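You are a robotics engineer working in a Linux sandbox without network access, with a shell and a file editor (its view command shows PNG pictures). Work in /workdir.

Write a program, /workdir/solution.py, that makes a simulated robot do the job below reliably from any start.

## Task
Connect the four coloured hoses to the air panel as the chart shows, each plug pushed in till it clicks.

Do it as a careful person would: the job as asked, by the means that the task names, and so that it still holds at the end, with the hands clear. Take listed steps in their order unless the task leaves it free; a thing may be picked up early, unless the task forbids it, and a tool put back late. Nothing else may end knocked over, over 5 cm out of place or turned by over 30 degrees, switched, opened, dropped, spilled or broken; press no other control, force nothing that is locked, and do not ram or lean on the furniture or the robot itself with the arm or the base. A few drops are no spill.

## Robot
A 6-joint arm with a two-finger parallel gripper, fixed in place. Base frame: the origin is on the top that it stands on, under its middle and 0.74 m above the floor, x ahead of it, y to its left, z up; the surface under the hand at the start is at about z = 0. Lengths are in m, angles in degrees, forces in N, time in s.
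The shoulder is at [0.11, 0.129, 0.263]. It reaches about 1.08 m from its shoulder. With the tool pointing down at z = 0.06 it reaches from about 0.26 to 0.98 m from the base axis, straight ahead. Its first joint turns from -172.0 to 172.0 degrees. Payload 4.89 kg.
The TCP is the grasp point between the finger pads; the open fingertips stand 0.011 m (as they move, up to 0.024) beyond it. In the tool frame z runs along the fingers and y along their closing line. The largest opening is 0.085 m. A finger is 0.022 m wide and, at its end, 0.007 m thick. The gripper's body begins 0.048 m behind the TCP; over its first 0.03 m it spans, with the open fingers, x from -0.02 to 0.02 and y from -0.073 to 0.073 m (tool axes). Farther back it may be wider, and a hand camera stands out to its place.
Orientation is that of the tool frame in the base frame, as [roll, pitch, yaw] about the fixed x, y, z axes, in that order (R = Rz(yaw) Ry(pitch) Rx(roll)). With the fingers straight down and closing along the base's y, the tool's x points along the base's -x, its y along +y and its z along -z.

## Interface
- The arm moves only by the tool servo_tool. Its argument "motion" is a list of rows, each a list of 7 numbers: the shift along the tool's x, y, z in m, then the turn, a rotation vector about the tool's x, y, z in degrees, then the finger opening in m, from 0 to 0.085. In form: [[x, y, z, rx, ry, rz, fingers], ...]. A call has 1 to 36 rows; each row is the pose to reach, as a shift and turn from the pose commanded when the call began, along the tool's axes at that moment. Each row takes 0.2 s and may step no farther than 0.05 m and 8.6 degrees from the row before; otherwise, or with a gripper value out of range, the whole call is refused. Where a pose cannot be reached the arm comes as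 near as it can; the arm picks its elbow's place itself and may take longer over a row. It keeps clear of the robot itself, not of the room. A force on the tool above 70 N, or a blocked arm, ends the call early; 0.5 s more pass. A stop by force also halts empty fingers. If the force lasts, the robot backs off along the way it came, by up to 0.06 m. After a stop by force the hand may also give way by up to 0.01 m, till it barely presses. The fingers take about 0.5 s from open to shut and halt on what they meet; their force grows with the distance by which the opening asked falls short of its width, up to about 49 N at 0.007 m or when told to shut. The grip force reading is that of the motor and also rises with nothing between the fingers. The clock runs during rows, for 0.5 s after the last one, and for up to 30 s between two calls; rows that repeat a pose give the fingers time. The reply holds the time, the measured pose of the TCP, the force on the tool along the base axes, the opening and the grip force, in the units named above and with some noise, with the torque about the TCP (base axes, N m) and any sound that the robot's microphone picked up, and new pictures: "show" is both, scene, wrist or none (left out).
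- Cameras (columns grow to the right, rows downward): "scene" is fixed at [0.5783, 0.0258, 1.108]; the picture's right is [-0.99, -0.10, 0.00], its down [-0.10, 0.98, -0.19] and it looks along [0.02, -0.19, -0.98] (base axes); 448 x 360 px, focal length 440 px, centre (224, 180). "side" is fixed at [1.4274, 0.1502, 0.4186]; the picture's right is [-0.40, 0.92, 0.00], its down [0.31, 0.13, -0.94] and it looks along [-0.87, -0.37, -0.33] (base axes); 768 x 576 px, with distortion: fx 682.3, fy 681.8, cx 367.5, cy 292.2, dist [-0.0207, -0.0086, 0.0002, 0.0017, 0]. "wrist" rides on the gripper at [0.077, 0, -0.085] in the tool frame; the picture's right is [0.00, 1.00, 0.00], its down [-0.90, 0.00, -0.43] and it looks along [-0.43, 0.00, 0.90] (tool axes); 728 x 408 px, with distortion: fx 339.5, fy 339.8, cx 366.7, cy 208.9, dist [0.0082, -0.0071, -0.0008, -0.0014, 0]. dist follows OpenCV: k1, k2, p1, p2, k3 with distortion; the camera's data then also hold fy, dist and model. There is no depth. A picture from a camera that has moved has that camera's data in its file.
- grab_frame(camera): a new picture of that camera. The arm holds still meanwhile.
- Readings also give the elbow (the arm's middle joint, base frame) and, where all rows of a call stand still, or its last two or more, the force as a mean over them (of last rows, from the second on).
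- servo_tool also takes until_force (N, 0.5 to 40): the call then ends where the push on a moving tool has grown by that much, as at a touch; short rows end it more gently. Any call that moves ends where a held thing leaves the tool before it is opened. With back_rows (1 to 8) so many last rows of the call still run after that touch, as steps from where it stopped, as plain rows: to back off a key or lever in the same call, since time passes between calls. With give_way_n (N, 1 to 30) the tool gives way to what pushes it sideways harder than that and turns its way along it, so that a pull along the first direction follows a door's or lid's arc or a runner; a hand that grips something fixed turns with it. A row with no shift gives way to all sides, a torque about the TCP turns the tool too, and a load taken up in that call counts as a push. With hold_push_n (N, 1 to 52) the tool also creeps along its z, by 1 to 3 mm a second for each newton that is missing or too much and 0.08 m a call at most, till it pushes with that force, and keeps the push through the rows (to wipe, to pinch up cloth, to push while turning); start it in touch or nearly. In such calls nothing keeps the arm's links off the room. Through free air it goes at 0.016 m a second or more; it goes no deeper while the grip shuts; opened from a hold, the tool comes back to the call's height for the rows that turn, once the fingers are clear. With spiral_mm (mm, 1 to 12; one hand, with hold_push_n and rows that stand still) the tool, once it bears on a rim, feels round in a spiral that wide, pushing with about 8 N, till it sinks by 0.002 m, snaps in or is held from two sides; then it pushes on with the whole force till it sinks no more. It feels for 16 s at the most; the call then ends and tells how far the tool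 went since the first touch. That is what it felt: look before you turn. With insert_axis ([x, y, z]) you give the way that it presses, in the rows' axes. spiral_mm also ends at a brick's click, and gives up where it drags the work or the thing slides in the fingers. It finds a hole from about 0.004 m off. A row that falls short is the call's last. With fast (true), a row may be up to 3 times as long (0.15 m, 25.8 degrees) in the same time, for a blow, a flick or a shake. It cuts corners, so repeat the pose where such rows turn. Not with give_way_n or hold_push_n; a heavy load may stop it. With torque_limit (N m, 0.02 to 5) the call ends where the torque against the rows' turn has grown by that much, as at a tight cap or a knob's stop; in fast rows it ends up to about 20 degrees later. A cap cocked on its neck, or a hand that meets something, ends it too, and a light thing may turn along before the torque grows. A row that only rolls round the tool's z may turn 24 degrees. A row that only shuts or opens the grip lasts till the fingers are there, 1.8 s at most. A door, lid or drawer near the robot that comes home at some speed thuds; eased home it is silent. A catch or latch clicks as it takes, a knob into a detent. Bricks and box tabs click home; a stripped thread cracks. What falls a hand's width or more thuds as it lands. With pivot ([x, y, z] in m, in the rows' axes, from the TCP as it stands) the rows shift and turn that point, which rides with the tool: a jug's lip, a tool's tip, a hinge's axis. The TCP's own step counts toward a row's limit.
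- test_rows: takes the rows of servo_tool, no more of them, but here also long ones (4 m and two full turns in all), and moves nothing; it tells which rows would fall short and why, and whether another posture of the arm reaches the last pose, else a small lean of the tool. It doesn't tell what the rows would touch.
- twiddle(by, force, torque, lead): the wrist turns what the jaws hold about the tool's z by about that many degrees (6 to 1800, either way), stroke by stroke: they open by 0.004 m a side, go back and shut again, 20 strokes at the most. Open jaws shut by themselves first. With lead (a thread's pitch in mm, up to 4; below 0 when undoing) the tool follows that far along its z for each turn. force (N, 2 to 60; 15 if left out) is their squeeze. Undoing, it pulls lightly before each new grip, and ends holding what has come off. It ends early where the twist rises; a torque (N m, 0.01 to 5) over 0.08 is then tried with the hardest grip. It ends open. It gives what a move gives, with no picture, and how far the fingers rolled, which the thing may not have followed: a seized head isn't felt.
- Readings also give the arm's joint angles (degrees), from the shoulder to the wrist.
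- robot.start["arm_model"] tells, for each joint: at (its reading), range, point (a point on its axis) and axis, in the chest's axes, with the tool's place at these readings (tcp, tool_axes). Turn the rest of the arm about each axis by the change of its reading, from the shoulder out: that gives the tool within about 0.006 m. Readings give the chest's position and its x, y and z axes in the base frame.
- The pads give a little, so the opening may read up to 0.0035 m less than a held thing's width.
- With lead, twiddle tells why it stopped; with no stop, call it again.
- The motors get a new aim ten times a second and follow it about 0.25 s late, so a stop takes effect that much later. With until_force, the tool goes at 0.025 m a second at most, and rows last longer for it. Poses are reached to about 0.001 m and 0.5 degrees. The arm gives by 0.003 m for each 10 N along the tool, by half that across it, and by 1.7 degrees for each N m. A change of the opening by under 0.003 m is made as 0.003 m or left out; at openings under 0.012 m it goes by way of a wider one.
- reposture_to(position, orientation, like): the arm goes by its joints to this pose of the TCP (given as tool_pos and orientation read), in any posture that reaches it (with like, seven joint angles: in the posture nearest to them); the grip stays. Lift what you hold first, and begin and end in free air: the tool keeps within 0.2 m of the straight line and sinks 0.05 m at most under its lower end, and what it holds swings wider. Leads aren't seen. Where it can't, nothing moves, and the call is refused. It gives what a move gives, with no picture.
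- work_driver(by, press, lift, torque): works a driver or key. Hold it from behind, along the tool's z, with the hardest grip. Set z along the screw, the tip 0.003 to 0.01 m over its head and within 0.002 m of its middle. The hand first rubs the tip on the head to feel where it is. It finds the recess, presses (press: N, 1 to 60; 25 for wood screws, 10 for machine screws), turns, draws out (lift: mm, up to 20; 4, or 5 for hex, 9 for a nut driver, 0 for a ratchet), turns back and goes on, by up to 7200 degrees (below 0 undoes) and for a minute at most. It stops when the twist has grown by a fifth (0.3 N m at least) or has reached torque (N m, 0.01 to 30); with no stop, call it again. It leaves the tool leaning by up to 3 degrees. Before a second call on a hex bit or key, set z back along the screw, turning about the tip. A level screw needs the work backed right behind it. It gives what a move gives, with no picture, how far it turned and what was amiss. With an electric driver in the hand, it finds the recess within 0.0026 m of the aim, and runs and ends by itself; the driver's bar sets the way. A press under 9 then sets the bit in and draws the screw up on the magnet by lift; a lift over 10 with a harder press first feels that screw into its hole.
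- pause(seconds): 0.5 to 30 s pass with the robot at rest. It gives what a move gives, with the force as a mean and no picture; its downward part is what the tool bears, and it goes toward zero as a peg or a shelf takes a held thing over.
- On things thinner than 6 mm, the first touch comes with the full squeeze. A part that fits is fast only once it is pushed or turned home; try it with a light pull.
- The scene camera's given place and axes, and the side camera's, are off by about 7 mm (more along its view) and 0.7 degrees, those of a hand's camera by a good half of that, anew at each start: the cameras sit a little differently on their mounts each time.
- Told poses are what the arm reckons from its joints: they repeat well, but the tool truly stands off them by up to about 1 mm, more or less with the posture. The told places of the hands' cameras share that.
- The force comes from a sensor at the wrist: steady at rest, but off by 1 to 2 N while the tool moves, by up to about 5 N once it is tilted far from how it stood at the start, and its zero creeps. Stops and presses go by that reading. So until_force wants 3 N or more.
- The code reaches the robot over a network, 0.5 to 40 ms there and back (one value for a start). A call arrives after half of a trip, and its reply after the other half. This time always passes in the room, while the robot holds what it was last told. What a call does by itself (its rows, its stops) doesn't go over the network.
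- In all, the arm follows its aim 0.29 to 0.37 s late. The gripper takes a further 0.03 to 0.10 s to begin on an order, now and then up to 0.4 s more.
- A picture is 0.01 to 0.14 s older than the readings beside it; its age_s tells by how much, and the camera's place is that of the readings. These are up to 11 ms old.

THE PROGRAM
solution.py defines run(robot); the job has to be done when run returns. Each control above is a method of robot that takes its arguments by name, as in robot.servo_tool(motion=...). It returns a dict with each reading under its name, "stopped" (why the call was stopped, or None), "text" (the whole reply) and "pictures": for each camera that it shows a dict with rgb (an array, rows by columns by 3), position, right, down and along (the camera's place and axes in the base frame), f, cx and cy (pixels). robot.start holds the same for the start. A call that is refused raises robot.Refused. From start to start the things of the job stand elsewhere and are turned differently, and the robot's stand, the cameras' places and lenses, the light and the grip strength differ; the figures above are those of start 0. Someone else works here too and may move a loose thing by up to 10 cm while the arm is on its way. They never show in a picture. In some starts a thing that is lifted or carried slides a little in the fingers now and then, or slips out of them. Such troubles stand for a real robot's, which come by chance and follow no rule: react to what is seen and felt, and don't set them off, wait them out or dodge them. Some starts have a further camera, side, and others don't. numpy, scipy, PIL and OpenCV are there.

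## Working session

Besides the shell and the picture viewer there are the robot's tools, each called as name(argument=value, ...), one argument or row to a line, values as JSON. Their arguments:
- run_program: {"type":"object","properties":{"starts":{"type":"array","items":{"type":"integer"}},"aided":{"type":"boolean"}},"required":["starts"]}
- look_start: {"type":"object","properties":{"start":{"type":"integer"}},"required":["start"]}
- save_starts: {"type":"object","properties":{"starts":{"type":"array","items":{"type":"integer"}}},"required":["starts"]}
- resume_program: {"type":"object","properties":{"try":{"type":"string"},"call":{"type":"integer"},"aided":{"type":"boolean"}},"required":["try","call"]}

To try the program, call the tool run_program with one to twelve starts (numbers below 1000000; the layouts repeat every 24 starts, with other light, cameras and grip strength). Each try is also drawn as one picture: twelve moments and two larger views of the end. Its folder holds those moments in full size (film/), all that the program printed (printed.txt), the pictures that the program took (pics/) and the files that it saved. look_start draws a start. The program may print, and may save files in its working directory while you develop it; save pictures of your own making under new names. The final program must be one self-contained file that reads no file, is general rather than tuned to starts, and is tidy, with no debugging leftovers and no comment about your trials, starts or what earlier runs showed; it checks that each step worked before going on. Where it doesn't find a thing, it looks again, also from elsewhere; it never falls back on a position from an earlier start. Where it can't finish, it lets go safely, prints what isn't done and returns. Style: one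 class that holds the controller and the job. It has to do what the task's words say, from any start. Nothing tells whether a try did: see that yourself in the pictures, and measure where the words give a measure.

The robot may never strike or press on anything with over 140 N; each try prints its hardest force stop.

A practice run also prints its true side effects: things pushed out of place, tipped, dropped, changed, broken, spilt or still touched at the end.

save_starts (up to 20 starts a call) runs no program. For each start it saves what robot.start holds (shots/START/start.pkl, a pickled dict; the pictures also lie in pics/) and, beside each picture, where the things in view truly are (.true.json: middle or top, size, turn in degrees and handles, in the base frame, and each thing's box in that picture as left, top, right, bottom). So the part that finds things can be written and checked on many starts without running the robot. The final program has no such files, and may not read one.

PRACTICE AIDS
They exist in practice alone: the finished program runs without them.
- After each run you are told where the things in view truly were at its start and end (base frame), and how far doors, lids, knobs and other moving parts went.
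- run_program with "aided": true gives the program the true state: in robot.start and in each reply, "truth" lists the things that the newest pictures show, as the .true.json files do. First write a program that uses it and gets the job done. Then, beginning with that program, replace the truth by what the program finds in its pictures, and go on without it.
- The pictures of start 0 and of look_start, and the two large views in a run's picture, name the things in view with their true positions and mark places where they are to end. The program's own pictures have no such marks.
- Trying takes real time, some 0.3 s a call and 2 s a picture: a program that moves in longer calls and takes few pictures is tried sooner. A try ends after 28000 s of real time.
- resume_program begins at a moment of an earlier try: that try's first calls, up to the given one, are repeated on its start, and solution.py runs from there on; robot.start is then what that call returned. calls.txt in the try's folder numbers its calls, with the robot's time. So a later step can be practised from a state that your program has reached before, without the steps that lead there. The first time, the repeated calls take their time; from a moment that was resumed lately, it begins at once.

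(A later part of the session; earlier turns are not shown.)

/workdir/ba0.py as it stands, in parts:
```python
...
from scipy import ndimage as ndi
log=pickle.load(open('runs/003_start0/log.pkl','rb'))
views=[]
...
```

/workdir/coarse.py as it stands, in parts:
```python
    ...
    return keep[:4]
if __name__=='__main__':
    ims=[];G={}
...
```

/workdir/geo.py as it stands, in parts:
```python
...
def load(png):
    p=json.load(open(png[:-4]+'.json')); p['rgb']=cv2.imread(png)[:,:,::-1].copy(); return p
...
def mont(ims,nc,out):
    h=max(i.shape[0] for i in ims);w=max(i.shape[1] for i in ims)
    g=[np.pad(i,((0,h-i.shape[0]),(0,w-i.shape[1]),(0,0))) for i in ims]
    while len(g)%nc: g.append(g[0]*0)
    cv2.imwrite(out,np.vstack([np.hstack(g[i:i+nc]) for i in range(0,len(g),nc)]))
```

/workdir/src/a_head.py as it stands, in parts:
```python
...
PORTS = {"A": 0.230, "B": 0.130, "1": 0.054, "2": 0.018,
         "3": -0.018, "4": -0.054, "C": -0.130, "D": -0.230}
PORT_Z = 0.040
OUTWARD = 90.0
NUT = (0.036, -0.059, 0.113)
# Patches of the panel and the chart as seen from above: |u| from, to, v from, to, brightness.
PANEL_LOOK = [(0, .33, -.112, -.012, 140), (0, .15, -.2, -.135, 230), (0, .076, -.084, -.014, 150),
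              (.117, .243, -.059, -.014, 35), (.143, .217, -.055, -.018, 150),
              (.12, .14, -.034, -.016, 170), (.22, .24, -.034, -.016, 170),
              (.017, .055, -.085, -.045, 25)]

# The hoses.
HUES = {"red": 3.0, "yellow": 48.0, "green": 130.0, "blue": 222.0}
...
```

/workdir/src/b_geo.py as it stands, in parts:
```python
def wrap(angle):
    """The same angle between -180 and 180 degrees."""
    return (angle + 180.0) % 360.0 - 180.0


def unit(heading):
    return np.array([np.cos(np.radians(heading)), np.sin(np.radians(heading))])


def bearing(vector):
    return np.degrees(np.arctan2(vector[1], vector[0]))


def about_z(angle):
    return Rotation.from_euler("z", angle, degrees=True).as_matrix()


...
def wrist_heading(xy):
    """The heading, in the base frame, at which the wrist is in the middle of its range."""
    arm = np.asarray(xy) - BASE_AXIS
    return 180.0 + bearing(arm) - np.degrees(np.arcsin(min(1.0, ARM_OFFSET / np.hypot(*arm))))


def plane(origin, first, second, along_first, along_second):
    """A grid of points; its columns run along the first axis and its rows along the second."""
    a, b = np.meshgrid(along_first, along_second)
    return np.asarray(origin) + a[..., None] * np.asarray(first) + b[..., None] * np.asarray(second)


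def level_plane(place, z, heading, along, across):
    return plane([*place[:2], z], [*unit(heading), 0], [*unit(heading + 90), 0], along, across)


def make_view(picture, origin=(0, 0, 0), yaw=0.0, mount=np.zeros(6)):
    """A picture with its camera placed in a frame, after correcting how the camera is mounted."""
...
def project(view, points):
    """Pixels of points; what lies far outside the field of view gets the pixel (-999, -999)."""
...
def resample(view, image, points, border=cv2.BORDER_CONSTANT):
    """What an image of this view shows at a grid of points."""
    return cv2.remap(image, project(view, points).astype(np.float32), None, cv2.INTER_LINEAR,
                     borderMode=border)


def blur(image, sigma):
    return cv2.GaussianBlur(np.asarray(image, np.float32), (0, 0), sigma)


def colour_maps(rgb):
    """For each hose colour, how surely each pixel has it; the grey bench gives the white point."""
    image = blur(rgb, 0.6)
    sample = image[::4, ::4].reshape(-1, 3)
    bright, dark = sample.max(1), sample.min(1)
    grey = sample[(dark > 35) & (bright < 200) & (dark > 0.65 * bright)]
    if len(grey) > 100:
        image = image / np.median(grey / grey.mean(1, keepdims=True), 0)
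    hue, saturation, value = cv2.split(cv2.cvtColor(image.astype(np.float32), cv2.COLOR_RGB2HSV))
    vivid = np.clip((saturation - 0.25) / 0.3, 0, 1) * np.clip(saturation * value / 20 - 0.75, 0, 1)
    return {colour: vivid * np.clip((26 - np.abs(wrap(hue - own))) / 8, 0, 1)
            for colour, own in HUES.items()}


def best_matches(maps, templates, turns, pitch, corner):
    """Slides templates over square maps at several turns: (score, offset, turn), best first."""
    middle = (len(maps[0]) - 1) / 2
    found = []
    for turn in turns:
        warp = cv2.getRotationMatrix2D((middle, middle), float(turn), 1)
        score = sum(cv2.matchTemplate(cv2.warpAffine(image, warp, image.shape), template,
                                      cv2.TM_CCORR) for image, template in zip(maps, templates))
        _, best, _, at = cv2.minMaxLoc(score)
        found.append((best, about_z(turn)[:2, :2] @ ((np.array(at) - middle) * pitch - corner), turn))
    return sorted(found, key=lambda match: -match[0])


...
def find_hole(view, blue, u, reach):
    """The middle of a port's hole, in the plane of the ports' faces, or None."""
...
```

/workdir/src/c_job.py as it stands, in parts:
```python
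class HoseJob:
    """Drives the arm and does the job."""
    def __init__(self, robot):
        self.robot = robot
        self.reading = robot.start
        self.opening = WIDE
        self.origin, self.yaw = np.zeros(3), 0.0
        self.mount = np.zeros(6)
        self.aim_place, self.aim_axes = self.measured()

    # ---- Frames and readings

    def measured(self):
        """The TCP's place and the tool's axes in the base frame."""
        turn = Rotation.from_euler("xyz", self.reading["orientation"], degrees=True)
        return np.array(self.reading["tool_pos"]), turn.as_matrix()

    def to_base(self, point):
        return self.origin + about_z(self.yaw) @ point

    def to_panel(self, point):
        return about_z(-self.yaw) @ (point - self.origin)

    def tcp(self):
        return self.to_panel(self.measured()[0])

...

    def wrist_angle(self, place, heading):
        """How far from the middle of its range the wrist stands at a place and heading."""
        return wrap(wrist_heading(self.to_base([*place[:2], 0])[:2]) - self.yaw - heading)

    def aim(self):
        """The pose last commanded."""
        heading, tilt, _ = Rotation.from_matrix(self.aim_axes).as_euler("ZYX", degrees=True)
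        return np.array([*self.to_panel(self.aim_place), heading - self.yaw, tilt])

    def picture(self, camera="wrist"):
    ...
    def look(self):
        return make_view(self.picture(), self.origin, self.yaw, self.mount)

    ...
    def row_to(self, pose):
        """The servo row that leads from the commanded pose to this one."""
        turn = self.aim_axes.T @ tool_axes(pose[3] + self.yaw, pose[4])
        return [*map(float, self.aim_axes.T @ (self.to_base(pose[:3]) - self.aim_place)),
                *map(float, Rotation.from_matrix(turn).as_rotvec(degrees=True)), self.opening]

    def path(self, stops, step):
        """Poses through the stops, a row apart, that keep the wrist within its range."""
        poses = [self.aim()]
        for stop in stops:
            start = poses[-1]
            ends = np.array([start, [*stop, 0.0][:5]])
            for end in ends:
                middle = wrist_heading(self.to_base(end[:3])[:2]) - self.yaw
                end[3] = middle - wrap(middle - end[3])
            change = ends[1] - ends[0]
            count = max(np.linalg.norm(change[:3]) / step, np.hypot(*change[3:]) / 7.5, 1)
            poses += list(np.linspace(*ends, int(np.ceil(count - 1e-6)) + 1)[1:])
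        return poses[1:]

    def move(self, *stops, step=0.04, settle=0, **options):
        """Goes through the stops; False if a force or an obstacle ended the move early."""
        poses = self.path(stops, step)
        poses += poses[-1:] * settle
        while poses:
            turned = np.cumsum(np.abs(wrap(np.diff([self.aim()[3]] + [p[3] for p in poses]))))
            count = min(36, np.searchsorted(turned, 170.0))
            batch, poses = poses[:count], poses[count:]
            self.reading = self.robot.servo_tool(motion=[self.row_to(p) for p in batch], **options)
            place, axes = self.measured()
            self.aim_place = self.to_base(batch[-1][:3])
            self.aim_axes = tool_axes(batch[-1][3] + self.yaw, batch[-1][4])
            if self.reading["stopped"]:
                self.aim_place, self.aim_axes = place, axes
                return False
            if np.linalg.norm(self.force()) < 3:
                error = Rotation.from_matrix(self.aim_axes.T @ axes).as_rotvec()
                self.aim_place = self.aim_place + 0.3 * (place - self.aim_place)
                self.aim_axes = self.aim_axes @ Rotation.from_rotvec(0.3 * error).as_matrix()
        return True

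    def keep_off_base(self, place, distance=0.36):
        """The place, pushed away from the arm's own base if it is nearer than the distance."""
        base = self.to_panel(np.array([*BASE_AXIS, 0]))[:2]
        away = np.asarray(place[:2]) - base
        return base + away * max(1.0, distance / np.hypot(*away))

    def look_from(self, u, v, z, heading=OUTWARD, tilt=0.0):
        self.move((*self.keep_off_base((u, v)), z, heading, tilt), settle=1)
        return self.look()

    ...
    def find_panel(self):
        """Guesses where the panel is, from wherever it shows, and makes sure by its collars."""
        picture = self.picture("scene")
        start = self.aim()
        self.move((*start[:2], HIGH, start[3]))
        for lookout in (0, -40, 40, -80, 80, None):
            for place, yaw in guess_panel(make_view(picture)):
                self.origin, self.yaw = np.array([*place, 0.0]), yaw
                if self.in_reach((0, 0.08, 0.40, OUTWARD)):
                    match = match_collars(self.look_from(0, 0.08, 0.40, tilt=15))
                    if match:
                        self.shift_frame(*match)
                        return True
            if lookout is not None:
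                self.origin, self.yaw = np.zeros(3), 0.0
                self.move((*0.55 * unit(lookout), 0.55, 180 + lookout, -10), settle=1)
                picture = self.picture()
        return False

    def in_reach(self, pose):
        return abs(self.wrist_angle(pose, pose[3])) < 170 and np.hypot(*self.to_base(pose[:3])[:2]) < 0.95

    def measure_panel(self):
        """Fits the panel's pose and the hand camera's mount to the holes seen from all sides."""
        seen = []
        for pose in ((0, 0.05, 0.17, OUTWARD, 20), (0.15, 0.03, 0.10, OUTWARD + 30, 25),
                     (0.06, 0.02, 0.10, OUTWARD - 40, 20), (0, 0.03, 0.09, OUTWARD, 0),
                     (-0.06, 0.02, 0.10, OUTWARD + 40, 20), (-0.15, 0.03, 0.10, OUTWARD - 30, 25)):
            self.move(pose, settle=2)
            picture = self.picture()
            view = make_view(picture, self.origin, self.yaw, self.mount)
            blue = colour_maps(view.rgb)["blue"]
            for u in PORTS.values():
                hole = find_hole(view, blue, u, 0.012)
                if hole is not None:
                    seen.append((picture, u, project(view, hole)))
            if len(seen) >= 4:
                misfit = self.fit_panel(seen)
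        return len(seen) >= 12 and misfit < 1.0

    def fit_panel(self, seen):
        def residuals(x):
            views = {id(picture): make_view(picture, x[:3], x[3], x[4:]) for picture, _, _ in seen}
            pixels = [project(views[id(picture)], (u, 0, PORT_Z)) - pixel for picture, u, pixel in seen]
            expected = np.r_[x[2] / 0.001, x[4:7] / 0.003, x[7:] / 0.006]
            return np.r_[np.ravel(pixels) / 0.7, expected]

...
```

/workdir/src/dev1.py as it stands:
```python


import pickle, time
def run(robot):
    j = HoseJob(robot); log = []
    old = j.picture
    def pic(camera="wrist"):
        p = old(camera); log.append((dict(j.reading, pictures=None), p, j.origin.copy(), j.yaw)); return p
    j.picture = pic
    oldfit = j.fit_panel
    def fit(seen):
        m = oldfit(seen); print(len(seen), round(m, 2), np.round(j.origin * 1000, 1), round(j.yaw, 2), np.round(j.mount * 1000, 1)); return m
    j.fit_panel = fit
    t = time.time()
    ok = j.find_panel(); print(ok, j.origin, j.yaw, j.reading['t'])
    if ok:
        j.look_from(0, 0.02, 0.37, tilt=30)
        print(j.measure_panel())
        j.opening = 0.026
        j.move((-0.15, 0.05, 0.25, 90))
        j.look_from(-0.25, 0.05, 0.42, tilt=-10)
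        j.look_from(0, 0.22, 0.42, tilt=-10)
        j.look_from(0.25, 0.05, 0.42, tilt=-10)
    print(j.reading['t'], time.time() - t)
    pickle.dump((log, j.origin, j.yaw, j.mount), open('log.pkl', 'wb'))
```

View /workdir/v/a.png

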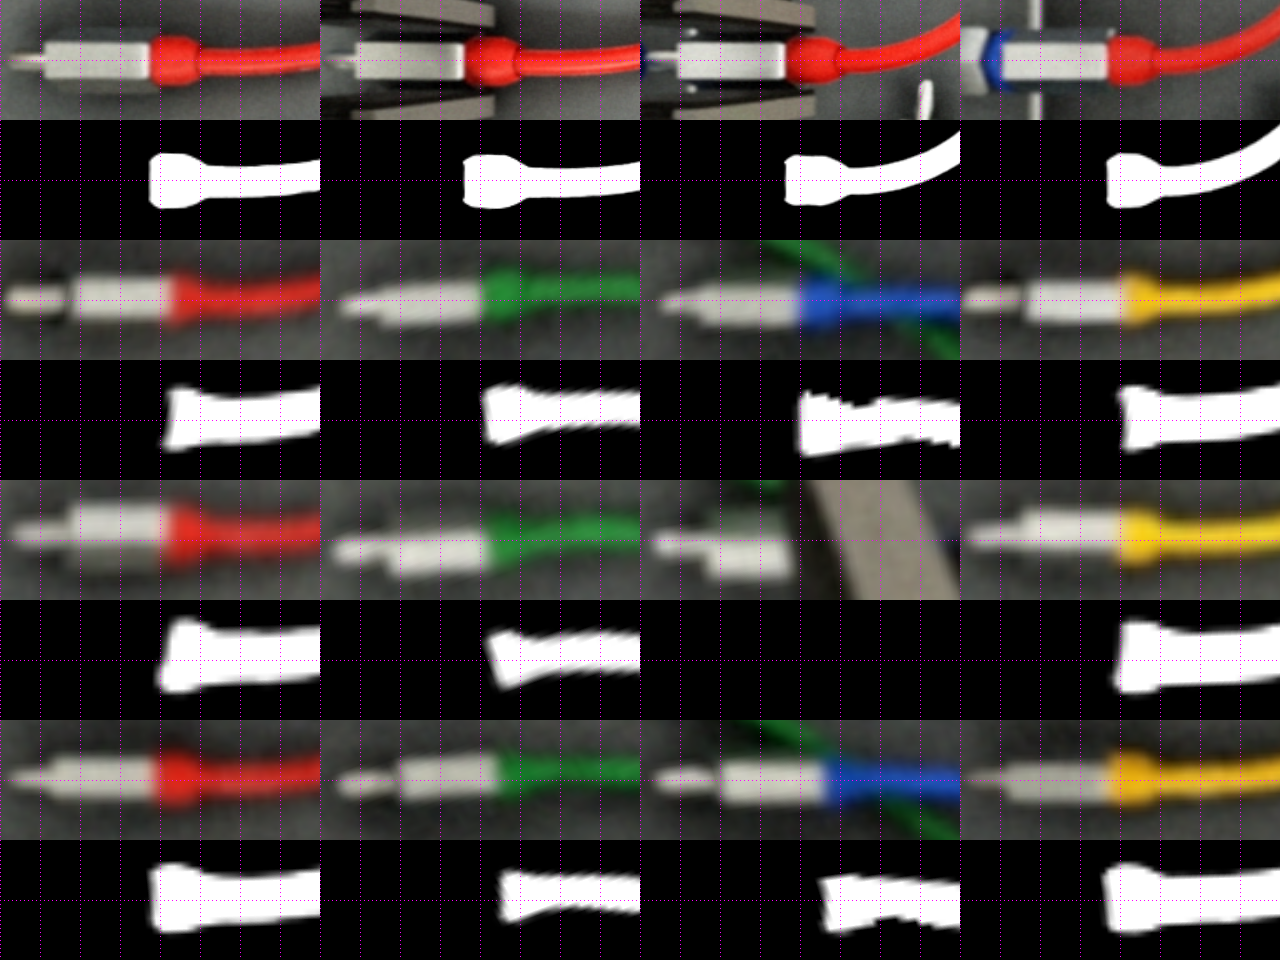

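```bash
cd /workdir; python3 - <<'E'
s=open('src/b_geo.py').read()
a=s.index('    vivid = np.clip'); b=s.index('def best_matches')
s=s[:a]+'''    chroma = saturation * value * np.clip(saturation / 0.2 - 1, 0, 1)
    maps = {}
    for colour, own in HUES.items():
        strength = chroma * np.clip((26 - np.abs(wrap(hue - own))) / 8, 0, 1)
        peak = cv2.dilate(strength, np.ones((7, 7), np.uint8))
        maps[colour] = np.minimum(strength / np.maximum(0.8 * peak, 36), 1)
    return maps


'''+s[b:]
s+='''

def read_chart(view):
    """The two ports of each colour, from the order of the ends of the chart's arcs, or None."""
    across = np.arange(0.40, -0.40, -0.002)
    points = plane(CHART_FOOT, (1, 0, 0), CHART_SLOPE, across, np.arange(0.02, 0.32, 0.002))
    maps = {colour: resample(view, image, points) > 0.6
            for colour, image in colour_maps(view.rgb).items()}
    brightness = resample(view, blur(view.rgb.min(2), 1), points)
    paper = ndimage.binary_opening(brightness > 0.7 * np.percentile(brightness, 90), np.ones((5, 5)))
    paper = ndimage.binary_closing(paper, np.ones((11, 11)))
    labels, count = ndimage.label(paper)
    if count == 0:
        return None
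    paper = ndimage.binary_fill_holes(labels == 1 + np.bincount(labels[paper] - 1).argmax())
    bands, _ = ndimage.label((sum(maps.values()) * paper).sum(1) >= 4)
    tall = [band for band in range(1, bands.max() + 1) if (bands == band).sum() >= 20]
    ends = []
    for colour, image in maps.items():
        columns = np.flatnonzero((image & paper)[bands == tall[0]].sum(0) >= 4) if tall else []
        if len(columns) < 4:
            return None
        ends += [(columns[0] + 2, colour), (columns[-1] - 2, colour)]
    ends.sort()
    if np.diff([column for column, _ in ends]).min() < 8:
        return None
    return {colour: [port for port, (_, end) in zip(PORTS, ends) if end == colour] for colour in maps}


def boot_template(pitch, heading):
    """Scores 1 on a plug's boot whose neck is in the middle and whose hose leaves at the heading."""
    span = np.arange(-round(0.022 / pitch), round(0.022 / pitch) + 1) * pitch
    x, y = np.moveaxis(np.stack(np.meshgrid(span, span), -1) @ about_z(heading)[:2, :2], -1, 0)

    def patch(x0, x1, y0, y1):
        inside = np.minimum(np.minimum(x - x0, x1 - x), np.minimum(abs(y) - y0, y1 - abs(y)))
        cover = np.clip(inside / pitch + 0.5, 0, 1)
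        return cover / cover.sum()

    return (0.3 * patch(0, 0.010, -1, 0.003) + 0.4 * patch(0, 0.009, 0.003, 0.0056)
            + 0.3 * patch(0.010, 0.020, -1, 0.0028) - 0.4 * patch(-0.008, 0, -1, 0.006)
            - 0.3 * patch(-0.020, -0.008, -1, 0.006) - 0.3 * patch(0, 0.010, 0.006, 0.009)
            - 0.4 * patch(0.013, 0.020, 0.0036, 0.0065)).astype(np.float32)


def find_boots(image, points, headings, least):
    """The boots in a colour map of a level grid of points, best first."""
    pitch = np.linalg.norm(points[0, 1] - points[0, 0])
    turn = bearing(points[0, 1] - points[0, 0])
    scores = np.array([cv2.filter2D(image, -1, boot_template(pitch, heading - turn))
                       for heading in headings])
    best = scores.max(0)
    peaks = np.argwhere((best > least) & (best == ndimage.maximum_filter(best, int(0.03 / pitch))))
    boots = [SimpleNamespace(neck=points[row, column].copy(), score=best[row, column],
                             heading=headings[scores[:, row, column].argmax()])
             for row, column in peaks]
    return sorted(boots, key=lambda boot: -boot.score)


def hose_maps(view):
    """Colour maps without the panel's own coloured parts."""
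    keep = np.ones(view.rgb.shape[:2], np.float32)
    parts = [((u, -0.003, PORT_Z), 0.0105) for u in PORTS.values()]
    parts += [((side * u, v, z), 0.016) for side in (-1, 1) for u, v, z in (NUT, GLAND)]
    for centre, radius in parts:
        depth = (centre - view.place) @ view.axes[:, 2]
        if depth > 0.02:
            cv2.circle(keep, tuple(int(round(c)) for c in project(view, centre)),
                       int(radius * view.focal[0] / depth + 1.5), 0, -1)
    return {colour: image * keep for colour, image in colour_maps(view.rgb).items()}


def close_boot(view, colour, near, heading, reach, leeway=45):
    """The boot nearest to where one is expected, measured in a picture from close by, or None."""
    pitch = 0.0004
    span = np.arange(-round((reach + 0.022) / pitch), round((reach + 0.022) / pitch) + 1) * pitch
    points = level_plane(near, near[2], heading, span, span)
    image = resample(view, colour_maps(view.rgb)[colour], points)
    boots = find_boots(image, points, heading + np.arange(-leeway, leeway + 1, 3.0), 0.62)
    boots = [boot for boot in boots if np.abs(boot.neck - near).max() <= reach]
    if not boots:
        return None
    boot = min(boots, key=lambda boot: np.linalg.norm(boot.neck - near))
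    sight = view.place - boot.neck
    boot.neck[:2] += unit(boot.heading) * BOOT_RADIUS * (sight[:2] @ unit(boot.heading)) / sight[2]
    return boot


def map_bench(views):
    """For each colour: the points where it lies on the bench, and the plugs among them."""
    points = level_plane((0, 0), PLUG_Z, 0, np.arange(-0.62, 0.62, 0.0015), np.arange(-0.13, 0.48, 0.0015))
    nearest = np.full(points.shape[:2], np.inf)
    maps = {colour: np.zeros(points.shape[:2], np.float32) for colour in HUES}
    for view in views:
        across, down = np.moveaxis(project(view, points) - view.centre, -1, 0)
        unhidden = down < 25 + 0.45 * np.maximum(abs(across) - 85, 0)
        shown = unhidden & (abs(across) < view.centre[0] - 12) & (abs(down) < view.centre[1] - 14)
        distance = np.where(shown, np.linalg.norm(points - view.place, axis=-1), np.inf)
        for colour, image in hose_maps(view).items():
            maps[colour] = np.where(distance < nearest, resample(view, image, points), maps[colour])
        nearest = np.minimum(nearest, distance)
    return {colour: SimpleNamespace(points=points[::2, ::2][image[::2, ::2] > 0.7][:, :2], image=image,
                                    plugs=find_boots(image, points, np.arange(0, 360, 10.0), 0.3)[:4])
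            for colour, image in maps.items()}
'''
open('src/b_geo.py','w').write(s)
s=open('src/a_head.py').read()
s=s.replace('NUT = (0.036, -0.059, 0.113)\n','NUT = (0.036, -0.059, 0.113)\nGLAND = (0.248, -0.036, 0.040)\nCHART_FOOT = (0.0, -0.13, 0.0)\nCHART_SLOPE = (0.0, -0.51, 0.86)\n').replace('222.0}\n','222.0}\nPLUG_Z = 0.007\nBOOT_RADIUS = 0.0058\n')
open('src/a_head.py','w').write(s)
s=open('src/c_job.py').read()
s=s.replace("x[4:7] / 0.003","x[4:7] / (0.003, 0.003, 0.006)").replace("find_hole(view, blue, u, 0.012)","find_hole(view, blue, u, 0.016)")
open('src/c_job.py','w').write(s)
E
cat src/a_head.py src/b_geo.py src/c_job.py src/dev1.py > solution.py
cat > t3.py <<'E'
import sys
import pickle,glob,json,numpy as np,cv2,time
from solution import *
from geo import mont,load
ims=[]
COL={'red':(0,0,255),'yellow':(0,255,255),'green':(0,255,0),'blue':(255,120,0)}
def draw(B):
    im=np.zeros(B['red'].image.shape+(3,),np.float32)
    for c,b in B.items(): im+=b.image[...,None]*COL[c]
    im=np.clip(im,0,255).astype(np.uint8)
    px=lambda p:(int((p[0]+0.62)/0.0015),int((p[1]+0.13)/0.0015))
    cv2.line(im,px((-0.33,0)),px((0.33,0)),(90,90,90),1)
    for c,b in B.items():
        for p in b.plugs:
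            cv2.line(im,px(p.neck),px(p.neck[:2]-0.037*unit(p.heading)),(255,255,255),2); cv2.putText(im,'%.2f'%p.score,px(p.neck[:2]+[-0.02,0.03]),0,0.4,COL[c],1)
    return im
if __name__=='__main__':
  for d in sys.argv[1:]:
    log,o,y,m=pickle.load(open(d+'/log.pkl','rb')); t=time.time()
    B=map_bench([make_view(l[1],o,y,m) for l in log[-3:]]); ims.append(draw(B)); cv2.putText(ims[-1],d.split('start')[1],(5,25),0,0.8,(255,0,255),2)
    ch=read_chart(make_view(log[-10][1],o,y,m))
    print(d,round(time.time()-t,1),'ok' if ch=={'red':['3','C'],'yellow':['A','2'],'green':['4','D'],'blue':['B','1']} else ch)
  mont(ims,2 if len(ims)<7 else 3,'v/a.png')
E
python3 t3.py runs/008*; python3 - <<'E'
from solution import *
from geo import load
mount=np.array([0.5,1.8,-3.9,-3.5,-4.3,0.6])/1000
for f,p,h in [('003',(0.661+0.0135,-0.215,0.007),1.5),('005',(0.661+0.0135,-0.215,0.007),20),('007',(0.661+0.0135,-0.215,0.007),1.5),('017',(0.5318,-0.274+0.009,0.04),90),('019',(0.5318,-0.279+0.009,0.04),90),('043',(0.5318,-0.31+0.0245,0.04),90)]:
    v=make_view(load(f'/workdir/runs/004_start0/pics/{f}_wrist.png'),mount=mount)
    b=close_boot(v,'red',np.array(p),h,0.02); print(f,np.round((b.neck-p)*1000,1),b.heading,b.score)
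E
```

```text
runs/008_start0 2.3 ok
runs/008_start1011 2.3 ok
runs/008_start2 2.3 ok
runs/008_start8 2.2 ok
003 [ 0.4 -0.2  0. ] 4.5 0.8876963
005 [0.5 0.2 0. ] 2.0 0.89444286
007 [0.3 0.4 0. ] 1.5 0.85780764
017 [0.  0.8 0. ] 90.0 0.8951316
019 [-0.4  0.3  0. ] 90.0 0.89415437
043 [ 0.  -0.9  0. ] 90.0 0.9024532
```

View /workdir/v/a.png

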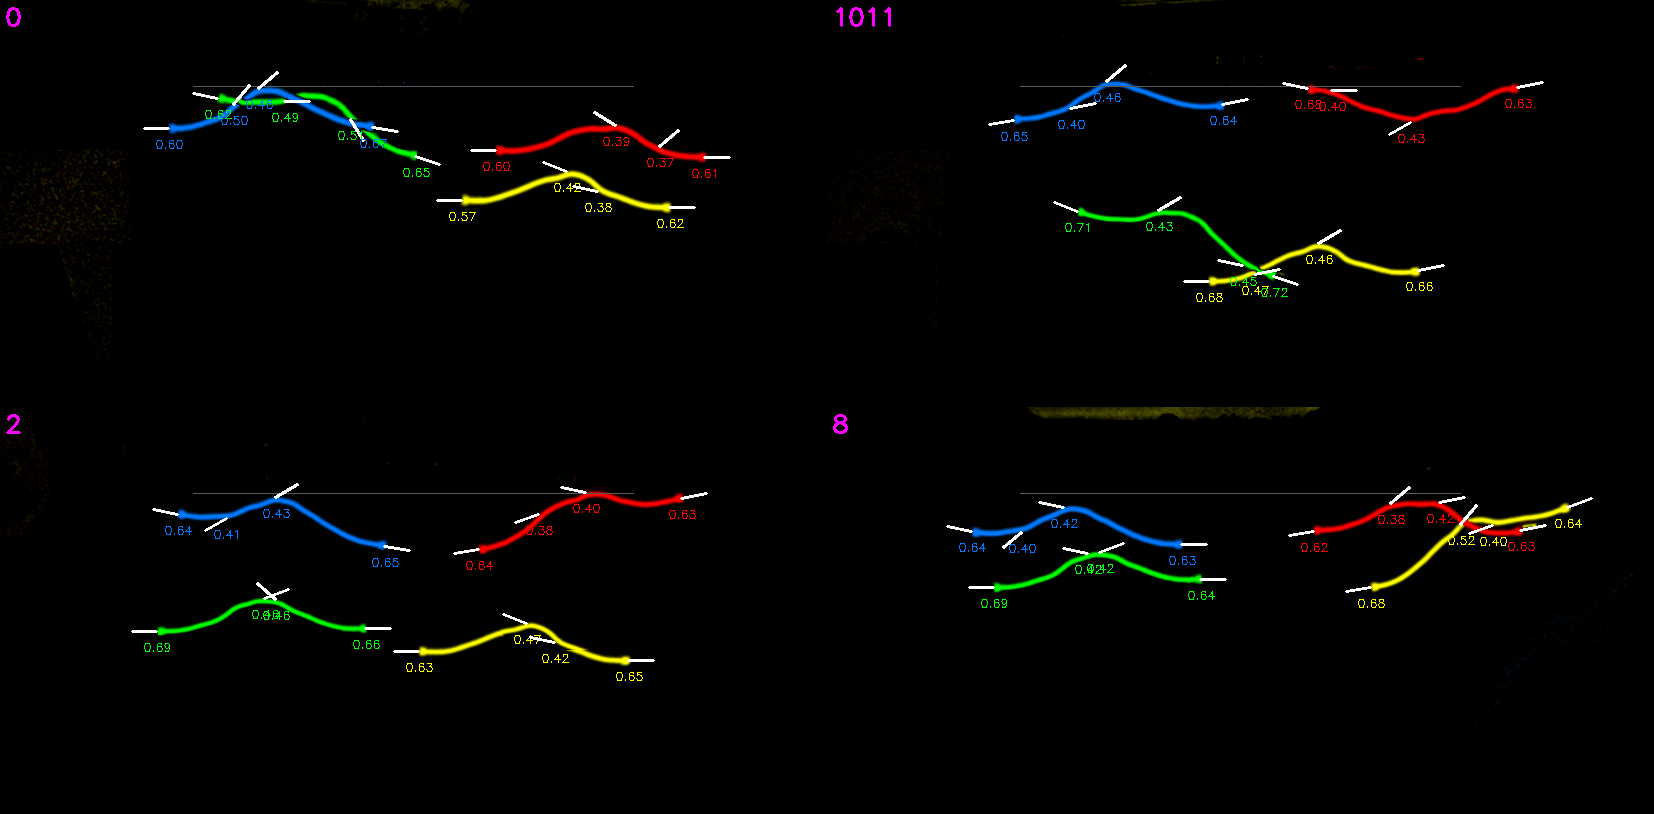

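```bash
cd /workdir; python3 - <<'E'
s=open('src/b_geo.py').read()
a=s.index('    return (0.3 * patch(0, 0.010'); b=s.index('def find_boots')
s=s[:a]+'''    return (0.3 * patch(0, 0.010, -1, 0.003) + 0.4 * patch(0, 0.009, 0.003, 0.0056)
            + 0.3 * patch(0.010, 0.020, -1, 0.0028) - 0.3 * patch(-0.005, 0, -1, 0.006)
            - 1.2 * patch(-0.018, -0.004, -1, 0.012) - 0.4 * patch(-0.004, 0.010, 0.0065, 0.011)
            - 0.3 * patch(0.013, 0.020, 0.0036, 0.0065)).astype(np.float32)


'''+s[b:]
open('src/b_geo.py','w').write(s)
E
cat src/a_head.py src/b_geo.py src/c_job.py src/dev1.py > solution.py
python3 - <<'E'
import glob,pickle
from solution import *
for d in sorted(glob.glob('runs/008*')):
    log,o,y,m=pickle.load(open(d+'/log.pkl','rb'))
    B=map_bench([make_view(l[1],o,y,m) for l in log[-3:]])
    print(d,{c:[round(float(p.score),2) for p in b.plugs] for c,b in B.items()})
from geo import load
mount=np.array([0.5,1.8,-3.9,-3.5,-4.3,0.6])/1000
for f,p,h in [('003',(0.661+0.0135,-0.215,0.007),1.5),('005',(0.661+0.0135,-0.215,0.007),20),('007',(0.661+0.0135,-0.215,0.007),1.5),('017',(0.5318,-0.274+0.009,0.04),90),('019',(0.5318,-0.279+0.009,0.04),90),('043',(0.5318,-0.31+0.0245,0.04),90)]:
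    v=make_view(load(f'/workdir/runs/004_start0/pics/{f}_wrist.png'),mount=mount)
    b=close_boot(v,'red',np.array(p),h,0.02); print(f,np.round((b.neck-p)*1000,1),b.heading,b.score)
E
```

```text
runs/008_start0 {'red': [0.68, 0.67, 0.36, 0.36], 'yellow': [0.69, 0.64, 0.36, 0.36], 'green': [0.71, 0.69, 0.53, 0.51], 'blue': [0.72, 0.67, 0.51, 0.37]}
runs/008_start1011 {'red': [0.72, 0.69, 0.34, 0.33], 'yellow': [0.73, 0.72, 0.39, 0.35], 'green': [0.76, 0.75, 0.36, 0.33], 'blue': [0.7, 0.7, 0.35, 0.34]}
runs/008_start2 {'red': [0.7, 0.68, 0.34, 0.34], 'yellow': [0.71, 0.69, 0.39, 0.35], 'green': [0.73, 0.7, 0.33, 0.33], 'blue': [0.7, 0.7, 0.34, 0.34]}
runs/008_start8 {'red': [0.67, 0.67, 0.38, 0.34], 'yellow': [0.73, 0.69, 0.47, 0.35], 'green': [0.74, 0.69, 0.34, 0.33], 'blue': [0.71, 0.69, 0.35, 0.35]}
003 [ 0.4 -0.2  0. ] 4.5 0.91909903
005 [0.5 0.2 0. ] 2.0 0.9175407
007 [0.3 0.4 0. ] 1.5 0.8877454
017 [0.  0.8 0. ] 90.0 0.90651095
019 [-0.4  0.3  0. ] 90.0 0.9055464
043 [ 0.  -0.9  0. ] 90.0 0.92721665
```

```bash
cd /workdir; python3 - <<'E'
s=open('src/a_head.py').read()
a=s.index('# The hoses.')
s=s[:a]+'''# The panel's solid parts, and the foot of the chart: |u| from, to, v from, to, top.
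PANEL_PARTS = [(0, .33, -.112, -.012, .004), (0, .076, -.084, -.014, .057),
               (.117, .243, -.059, -.014, .062), (.243, .285, -.043, -.028, .048),
               (.007, .065, -.084, -.036, .077), (.019, .053, -.074, -.044, .116),
               (0, .33, -.15, -.14, .10)]
PANEL_PARTS += [(u - .008, u + .008, -.014, 0, .047) for u in PORTS.values() if u > 0]

# The hoses. A plug's neck is where its coloured boot meets its metal body.
HUES = {"red": 3.0, "yellow": 48.0, "green": 130.0, "blue": 222.0}
PLUG_Z = 0.007
BOOT_RADIUS = 0.0058
NECK_TO_TIP = 0.037
SEATED_NECK = 0.024
HOSE_REACH = 0.35

# The arm and the hand.
BASE_AXIS = np.array([0.06, 0.0])
ARM_OFFSET = 0.1336
WRIST_LIMIT = 171.0
BENCH_MIDDLE = np.array([0.5, 0.0])
HIGH = 0.42
FINGERTIP = 0.024
GRIP_TO_NECK = 0.009
WIDE, ROOMY, NARROW, SHUT = 0.085, 0.030, 0.023, 0.0
# The hand's outline: height over the fingertips, extent beyond the pads, along -x and along +x.
HAND = np.array([(0, .007, .011, .011), (.007, .007, .011, .011), (.008, .014, .011, .011),
                 (.035, .014, .011, .011), (.040, .014, .014, .014), (.044, .033, .014, .014),
                 (.050, .033, .014, .014), (.060, .038, .019, .019), (.100, .056, .020, .020),
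                 (.105, .056, .054, .100)])
'''
open('src/a_head.py','w').write(s)

s=open('src/b_geo.py').read()
s=s.replace("3.0), 0.62)","3.0), 0.68)").replace("10.0), 0.3)[:4])","10.0), 0.55)[:3])")
s+='''

def box_points(u0, u1, v0, v1, top):
    """Points (u, v, top) over a box."""
    spans = [np.linspace(a, b, int(abs(b - a) / 0.004) + 2) for a, b in ((u0, u1), (v0, v1))]
    return plane((0, 0, top), (1, 0, 0), (0, 1, 0), *spans).reshape(-1, 3)


def plug_points(neck, heading):
    """Points (u, v, top) over a plug's metal parts."""
    local = np.vstack([box_points(-0.024, 0, -0.006, 0.006, 0.007),
                       box_points(-NECK_TO_TIP, -0.024, -0.002, 0.002, 0.002)])
    return local @ about_z(heading).T + neck


def clearance(place, heading, opening, obstacles):
    """How near the hand comes to any of the points (u, v, top) with its fingertips on the bench."""
    x, y = ((obstacles[:, :2] - place[:2]) @ about_z(heading)[:2, :2]).T
    side, front, back = (np.interp(obstacles[:, 2], HAND[:, 0], HAND[:, k]) for k in (1, 2, 3))
    return np.max([abs(y) - opening / 2 - side, -x - front, x - back], 0).min(initial=1.0)


PANEL_POINTS = np.vstack([box_points(side * u0, side * u1, v0, v1, top)
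                          for u0, u1, v0, v1, top in PANEL_PARTS for side in (-1, 1)])
'''
open('src/b_geo.py','w').write(s)

s=open('src/c_job.py').read()
s=s.replace('''        self.aim_place, self.aim_axes = self.measured()

    # ---- Frames''','''        self.aim_place, self.aim_axes = self.measured()
        self.chart = {}
        self.seated = set()
        self.setbacks = []

    # ---- Frames''')
s=s.replace('''    def wrist_angle(self, place, heading):
        """How far from the middle of its range the wrist stands at a place and heading."""
        return wrap(wrist_heading(self.to_base([*place[:2], 0])[:2]) - self.yaw - heading)
''','''    def radius(self, place):
        """The distance of a place from the arm's first axis."""
        return np.hypot(*(self.to_base([*place[:2], 0])[:2] - BASE_AXIS))

    def middle_heading(self, place):
        """The heading at which the wrist is in the middle of its range at a place."""
        return wrist_heading(self.to_base([*place[:2], 0])[:2]) - self.yaw

    def unwound(self, place, heading):
        """The heading, counted so that differences tell which way the wrist has to turn."""
        return self.middle_heading(place) + wrap(heading - self.middle_heading(place))

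    def within_range(self, place, heading):
        """The nearest that the wrist can come to an unwound heading."""
        middle = self.middle_heading(place)
        return np.clip(heading, middle - WRIST_LIMIT, middle + WRIST_LIMIT)
''')
s=s.replace('''        return np.array([*self.to_panel(self.aim_place), heading - self.yaw, tilt])
''','''        place = self.to_panel(self.aim_place)
        return np.array([*place, self.unwound(place, heading - self.yaw), tilt])
''')
a=s.index('    def path('); b=s.index('    def move(')
s=s[:a]+'''    def path(self, stops, step):
        """Poses through the stops, a row apart, that keep the wrist within its range."""
        poses = [self.aim()]
        for stop in stops:
            end = np.array([*stop, 0.0][:5])
            end[3] = self.within_range(end, self.unwound(end, end[3]))
            change = end - poses[-1]
            count = max(np.linalg.norm(change[:3]) / step, np.hypot(*change[3:]) / 7.5, 1)
            poses += list(np.linspace(poses[-1], end, int(np.ceil(count)) + 1)[1:])
        return poses[1:]

    def can_reach(self, *stops):
        poses = self.path(stops, 0.05)[::-4][::-1]
        return "would fall short" not in self.robot.test_rows(motion=[self.row_to(p) for p in poses])

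'''+s[b:]
s=s.replace('''    def keep_off_base(''','''    def set_fingers(self, opening):
        self.opening = opening
        self.move(self.aim(), settle=3)

    def rise(self, z):
        here = self.aim()
        if here[2] < z:
            self.move((*here[:2], z, here[3]))

    def keep_off_base(''')
s=s.replace('''        start = self.aim()
        self.move((*start[:2], HIGH, start[3]))
''','''        self.rise(HIGH)
''')
s=s.replace("if self.in_reach((0, 0.08, 0.40, OUTWARD)):","if self.can_reach((*self.keep_off_base((0, 0.08)), 0.40, OUTWARD, 15)):")
a=s.index('    def in_reach('); b=s.index('    def measure_panel(')
s=s[:a]+'''    def study_chart(self):
        for u, v, z, tilt in ((0, 0.02, 0.37, 30), (-0.1, 0.04, 0.33, 35), (0.1, 0.04, 0.33, 35)):
            self.chart = read_chart(self.look_from(u, v, z, tilt=tilt)) or {}
            if self.chart:
                return True
        return False

'''+s[b:]
s+='''
    # ---- Choosing a plug

    def open_ports(self, colour):
        return [port for port in self.chart[colour] if port not in self.seated]

    def anchor(self, colour):
        """Where a hose leaves the panel, if one of its ends is plugged in."""
        ports = [port for port in self.chart[colour] if port in self.seated]
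        return np.array([PORTS[ports[0]], 0.035]) if ports else None

    def survey(self, shift):
        """Maps the bench; the plugs that sit in their ports are left out."""
        self.rise(0.17)
        self.opening = ROOMY
        spots = [(-0.25, 0.05), (0, 0.22), (0.25, 0.05)]
        if self.aim()[0] > 0:
            spots.reverse()
        bench = map_bench([self.look_from(u + shift, v + abs(shift), HIGH, tilt=-10) for u, v in spots])
        for colour, hose in bench.items():
            seats = [(PORTS[port], SEATED_NECK) for port in self.chart[colour] if port in self.seated]
            hose.plugs = [plug for plug in hose.plugs
                          if all(np.hypot(*(plug.neck[:2] - seat)) > 0.03 for seat in seats)]
        return bench

    def obstacles(self, bench, colour, place):
        """All that the fingers have to miss when they take hold of a hose at a place."""
        found = [PANEL_POINTS]
        found += [plug_points((PORTS[port], SEATED_NECK, PORT_Z), OUTWARD) for port in self.seated]
        for other, hose in bench.items():
            own = 0.035 if other == colour else 0.0
            points = hose.points[np.hypot(*(hose.points - place[:2]).T) >= own]
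            found.append(np.c_[points, np.full(len(points), 0.006)])
            found += [plug_points(plug.neck, plug.heading) for plug in hose.plugs
                      if other != colour or np.hypot(*(plug.neck - place)[:2]) > 0.02]
        return np.vstack(found)

    def plan_grip(self, bench, colour, place, heading):
        """How to set the fingers round a place, and the room that they have there."""
        heading = self.within_range(place, self.unwound(place, heading))
        obstacles = self.obstacles(bench, colour, place)
        opening = ROOMY if clearance(place, heading, ROOMY, obstacles) > 0.004 else NARROW
        return SimpleNamespace(colour=colour, place=place, heading=heading, opening=opening,
                               room=clearance(place, heading, opening, obstacles))

    def plug_grip(self, bench, colour, plug):
        place = plug.neck - GRIP_TO_NECK * np.r_[unit(plug.heading), 0]
        return self.plan_grip(bench, colour, place, plug.heading)

    def setbacks_at(self, grip):
        return sum(colour == grip.colour and np.hypot(*(place - grip.place)[:2]) < 0.025
                   for colour, place in self.setbacks)

    def first_in_reach(self, grips):
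        for grip in grips:
            if 0.26 < self.radius(grip.place) < 0.93 and self.can_reach(
                    *((*grip.place[:2], z, grip.heading) for z in (0.17, FINGERTIP))):
                return grip
        return None

    def choose_plug(self, bench):
        """A begun hose comes first, then those that the loops of others would come to cover."""
        def cost(grip):
            hose = bench[grip.colour]
            return (-1.0 * (self.anchor(grip.colour) is not None) + 2.0 * self.setbacks_at(grip)
                    + max(plug.neck[1] for plug in hose.plugs) + np.median(hose.points[:, 1])
                    - 20 * min(grip.room, 0.006) + 0.1 * abs(self.radius(grip.place) - 0.55))

        grips = [self.plug_grip(bench, colour, plug) for colour, hose in bench.items()
                 for plug in hose.plugs if self.open_ports(colour)]
        grips = [grip for grip in grips if grip.room > 0.001 and self.setbacks_at(grip) < 2]
        return self.first_in_reach(sorted(grips, key=cost))

    # ---- Taking hold and letting go

    def holds_plug(self):
        return self.opening == SHUT and 0.0125 < self.reading["width"] < 0.0178

    def hover(self, grip):
        self.opening = grip.opening
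        self.move(*((*grip.place[:2], z, grip.heading) for z in (0.17, 0.07)), settle=2)
        return self.look()

    def pinch(self, grip):
        """Feels for the bench and shuts the fingers just over it; gives the bench's height."""
        spot = grip.place[:2]
        self.move((*spot, 0.045, grip.heading), (*spot, FINGERTIP + 0.016, grip.heading), step=0.015)
        self.move((*spot, FINGERTIP - 0.006, grip.heading), step=0.002, until_force=4)
        floor = self.tcp()[2] - FINGERTIP
        if floor > 0.003:
            return None
        self.move((*spot, floor + FINGERTIP + 0.0017, grip.heading))
        self.set_fingers(SHUT)
        return floor

    def take_plug(self, bench, grip):
        """Picks a plug up by its metal body; gives how far its axis lies under the TCP, or None."""
        neck = grip.place + GRIP_TO_NECK * np.r_[unit(grip.heading), 0]
        plug = close_boot(self.hover(grip), grip.colour, neck, grip.heading, 0.015)
        if plug is None:
            return None
        exact = self.plug_grip(bench, grip.colour, plug)
        exact.heading = self.within_range(exact.place, grip.heading + wrap(plug.heading - grip.heading))
        if clearance(exact.place, exact.heading, grip.opening, PANEL_POINTS) < 0:
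            return None
        floor = self.pinch(exact)
        return self.tcp()[2] - floor - PLUG_Z if self.holds_plug() else None

    def let_go(self):
        """Lays down what the fingers hold, clear of the panel, and lifts the hand off."""
        here = self.aim()
        if self.opening == SHUT and self.reading["width"] > 0.003 and here[2] > FINGERTIP + 0.008:
            spot = (here[0], max(here[1], 0.12))
            heading = self.within_range(spot, here[3])
            self.move((*spot, here[2], heading), (*spot, 0.05, heading), step=0.02)
            self.move((*spot, FINGERTIP + 0.002, heading), step=0.003, until_force=4)
        if self.opening == SHUT:
            self.set_fingers(NARROW)
        self.rise(0.17)

    # ---- Carrying

    def plan_landing(self, bench, colour):
        """Which port to begin with, and the bearing from it on which the other plug is to land."""
        others = np.vstack([hose.points for other, hose in bench.items() if other != colour] + [(9, 9)])
        plans = []
        for first, second in (self.chart[colour], self.chart[colour][::-1]):
            side = np.sign(PORTS[second] - PORTS[first])
            for heading in OUTWARD + np.arange(-50, 51, 5.0):
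                spot = (PORTS[first], 0) + HOSE_REACH * unit(heading)
                back = self.unwound(spot, heading + 180)
                turn = self.unwound((PORTS[second], 0.04), OUTWARD) - back
                cost = (10 * (turn * side > 0) + abs(heading - OUTWARD + 10 * side) / 100
                        + max(abs(back - self.middle_heading(spot)) - 135, 0) / 20
                        + 30 * max(abs(self.radius(spot) - 0.6) - 0.22, 0)
                        + 30 * max(0.07 - np.hypot(*(others - spot).T).min(), 0))
                plans.append((cost, first, heading))
        return min(plans)[1:]

    def lift_clear(self):
        """Draws a loose hose away from the panel and up, till it hangs from the hand."""
        here = self.aim()
        out = (here[0], here[1] + np.clip(0.16 - here[1], 0, 0.08))
        top = here[:2] + 0.08 * unit(here[3])
        top = self.keep_off_base((np.clip(top[0], -0.3, 0.3), np.clip(top[1], 0.2, 0.3)))
        return self.move((*here[:2], here[2] + 0.01, here[3]), (*out, 0.06, self.within_range(out, here[3])),
                         (*top, HIGH, self.within_range(top, here[3])), step=0.01, until_force=8)

    def lay_out(self, port, heading):
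        """Sets the hanging plug down far out and pays the hose out from there to the port."""
        end = np.array([PORTS[port], 0.045])
        spot = (PORTS[port], 0) + HOSE_REACH * unit(heading)
        stops = [(*(spot + share * (end - spot)), z, OUTWARD if share > 0.9 else heading)
                 for share, z in ((0, HIGH), (0.15, 0.34), (0.62, 0.22), (0.93, 0.115), (1, 0.08))]
        return self.move(stops[0], step=0.025, settle=5) and self.move(*stops[1:], step=0.02)

    def bend_round(self, anchor, port):
        """Swings the free end of a plugged-in hose round to its port, keeping the hose slack."""
        here = self.aim()
        end = np.array([PORTS[port], 0.05])
        length = np.hypot(*(here[:2] - anchor))
        begin = (max(length - 0.025, 0.05), OUTWARD + wrap(bearing(here[:2] - anchor) - OUTWARD), here[3])
        finish = (np.hypot(*(end - anchor)), bearing(end - anchor), self.unwound(end, OUTWARD))
        stops = [(*here[:2], here[2] + 0.01, here[3])]
        for share, (radius, angle, heading) in enumerate(np.linspace(begin, finish, 13)):
            u, v = anchor + radius * unit(angle)
            place = (u, max(v, 0.05))
            stops.append((*place, 0.06 if share == 0 else 0.09, self.within_range(place, heading)))
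        return self.move(*stops, step=0.01, until_force=10)

    # ---- Plugging in

    def plug_in(self, colour, port, drop):
        """Pushes the held plug into a port, feeling round for the hole if it misses."""
        u, z = PORTS[port], PORT_Z + drop
        if not self.move((u, 0.042, z, OUTWARD), step=0.01, settle=2) or not self.holds_plug():
            return False
        view = self.look()
        plug = close_boot(view, colour, self.tcp() + (0, GRIP_TO_NECK, -drop), OUTWARD, 0.012, 24)
        if plug is None:
            return False
        touch = self.tcp()[1] - plug.neck[1] + NECK_TO_TIP
        for side, up in SEARCH:
            outcome = self.push((u + side, z + up), touch)
            if outcome != "missed":
                return outcome == "in"
        return False

    def push(self, line, touch):
        """One push along a line (u, z); at v = touch the plug's tip is level with the port's face."""
        def pose(depth):
            return line[0], touch - depth, line[1], OUTWARD

        self.move(pose(-0.004), step=0.005, settle=2)
        rest = self.force()[1]
        for aim in np.arange(0.005, 0.031, 0.002):
            self.move(pose(aim), step=0.002)
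            depth, force = touch - self.tcp()[1], self.force()[1] - rest
            if not self.holds_plug():
                return "lost"
            if force > 11 and depth < 0.004:
                self.move((self.aim()[0], touch + 0.004, self.aim()[2], OUTWARD), step=0.005)
                return "missed"
            if self.clicked() or force > 45 or depth > 0.019:
                break
        return "in"

    def clicked(self):
        return any(sound in str(self.reading.get("heard", "")) for sound in ("snap", "click"))

    def release(self):
        """Eases the push off and takes the fingers away from a plug in its port."""
        self.move((*self.tcp(), OUTWARD))
        self.set_fingers(NARROW)
        self.rise(0.11)

    def neck_out(self, view, colour, port):
        """How far a plug stands out of its seat, or None if there is none of this colour."""
        seat = np.array([PORTS[port], SEATED_NECK, PORT_Z])
        plug = close_boot(view, colour, seat + (0, 0.005, 0), OUTWARD, 0.012, 18)
        return None if plug is None or abs(plug.neck[0] - seat[0]) > 0.005 else plug.neck[1] - seat[1]

    def connect(self, bench, grip):
        """Takes a plug to its port and pushes it home."""
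        colour = grip.colour
        drop = self.take_plug(bench, grip)
        if drop is None:
            return False
        if self.anchor(colour) is None:
            port, heading = self.plan_landing(bench, colour)
            carried = self.lift_clear() and self.lay_out(port, heading)
        else:
            port, = self.open_ports(colour)
            carried = self.bend_round(self.anchor(colour), port)
        if not (carried and self.plug_in(colour, port, drop)):
            return False
        clicked = self.clicked()
        self.release()
        out = self.neck_out(self.look(), colour, port)
        if clicked or out is not None:
            self.seated.add(port)
        return port in self.seated

    # ---- The job

    def work(self):
        if not (self.find_panel() and self.study_chart() and self.measure_panel()):
            return
        idle = 0
        for _ in range(14):
            if len(self.seated) == len(PORTS):
                return
            bench = self.survey((0, 0.06, -0.06)[idle % 3])
            grip = self.choose_plug(bench)
            idle = 0 if grip else idle + 1
            if idle >= 2:
                return
            if grip and not self.connect(bench, grip):
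                self.setbacks.append((grip.colour, grip.place))
                self.let_go()

    def run(self):
        self.work()
        self.let_go()
        self.look_from(0, 0.12, 0.3)
'''
open('src/c_job.py','w').write(s)
s=open('src/a_head.py').read()
s=s.replace("HOSE_REACH = 0.35\n","""HOSE_REACH = 0.35
# Offsets (sideways, up) that are tried in turn when a plug's tip misses its hole.
SEARCH = 0.0028 * np.array([(0, 0), (0, 1), (0, -1), (0, 2), (0, -2), (1, 0), (-1, 0)])
""")
open('src/a_head.py','w').write(s)
E
cat > src/dev2.py <<'E'


import pickle as _pk, time as _tm, functools as _ft, traceback as _tb
def _short(x):
    if isinstance(x, SimpleNamespace):
        return '{' + ' '.join(f'{k}={_short(v)}' for k, v in vars(x).items()) + '}' if not hasattr(x, 'rgb') else 'view'
    if isinstance(x, dict): return 'dict'
    if isinstance(x, np.ndarray): return str(np.round(x * 1000, 1).tolist()) if x.size < 6 else 'arr'
    if isinstance(x, (float, np.floating)): return '%.1f' % (x * 1000 if abs(x) < 0.6 else x)
    if isinstance(x, (tuple, list)): return '(' + ','.join(map(_short, x)) + ')'
    return str(x)
class _Robot:
    def __init__(s, r): s.r = r; s.start = r.start; s.Refused = r.Refused; s.n = 0
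    def __getattr__(s, k):
        def f(**a):
            o = getattr(s.r, k)(**a); s.n += 1
            if o.get('heard') or (o.get('stopped') and a.get('until_force') != 4) or 'would fall short' in o:
                _L.append(f"   #{s.n} {k} heard={o.get('heard')} stopped={o.get('stopped')} F={o.get('contact_force')} w={o.get('width')} {str(o.get('would fall short',''))[:150]}")
            return o
        return f
_L = []
def run(robot):
    rb = _Robot(robot); j = HoseJob(rb); pics = []; t0 = _tm.time(); state = {'push': False}
    def trace(obj, name, store):
        f = getattr(obj, name, None) if not isinstance(obj, dict) else obj.get(name)
        if f is None: return
        def g(*a, **k):
            n0 = rb.n
            if name in ('push', 'press_home'): state['push'] = True
            r = f(*a, **k); state['push'] = False
            _L.append(f"t={j.reading['t']:.0f} #{n0}-{rb.n} {name}({' '.join(_short(x) for x in a if not isinstance(x, dict))}) -> {_short(r)} w={j.reading['width']} tcp={_short(j.tcp())}")
            if name == 'survey':
                for c, h in r.items():
                    if j.open_ports(c): _L.append(f"     {c}: " + ' '.join(f"{_short(p.neck[:2])}@{p.heading:.0f}/{p.score:.2f}/room {_short(j.plug_grip(r, c, p).room)}" for p in h.plugs))
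            return r
        store(name, g)
    for name in 'find_panel study_chart measure_panel survey choose_plug pinch take_plug let_go plan_landing lift_clear lay_out bend_round plug_in push neck_out connect press_home free_hose choose_stretch check_seats rake inspect_seat'.split():
        trace(j, name, lambda n, g: setattr(j, n, g))
    trace(globals(), 'close_boot', globals().__setitem__)
    mv = j.move
    def move(*a, **k):
        r = mv(*a, **k)
        if state['push']: _L.append(f"      aim {_short(j.aim()[:3])} tcp {_short(j.tcp())} F {np.round(j.force(), 1)} g={j.reading['grasp_force']}")
        return r
    j.move = move
    pc = j.picture
    def picture(camera='wrist'):
        p = pc(camera); pics.append((rb.n, j.reading['tool_pos'], j.reading['orientation'], {k: v for k, v in p.items() if k != 'rgb'})); return p
    j.picture = picture
    try:
        j.run()
    except Exception:
        _L.append(_tb.format_exc()); print(_tb.format_exc()[-600:])
    _L.append(f"origin {_short(j.origin)} yaw {j.yaw:.2f} mount {np.round(j.mount * 1000, 1)}")
    txt = '\n'.join(_L); open('trace.txt', 'w').write(txt + '\n')
    _pk.dump((pics, j.origin, j.yaw, j.mount), open('log.pkl', 'wb'))
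    print('seated', sorted(j.seated), 'setbacks', len(j.setbacks), 'missed', txt.count('-> missed'), 'real', round(_tm.time() - t0))
E
cat > mk.sh <<'E'
cd /workdir; cat src/a_head.py src/b_geo.py src/c_job.py src/${1:-dev2}.py > solution.py; python3 -c "import solution"
E
sh mk.sh
```

```text
(no output)
```

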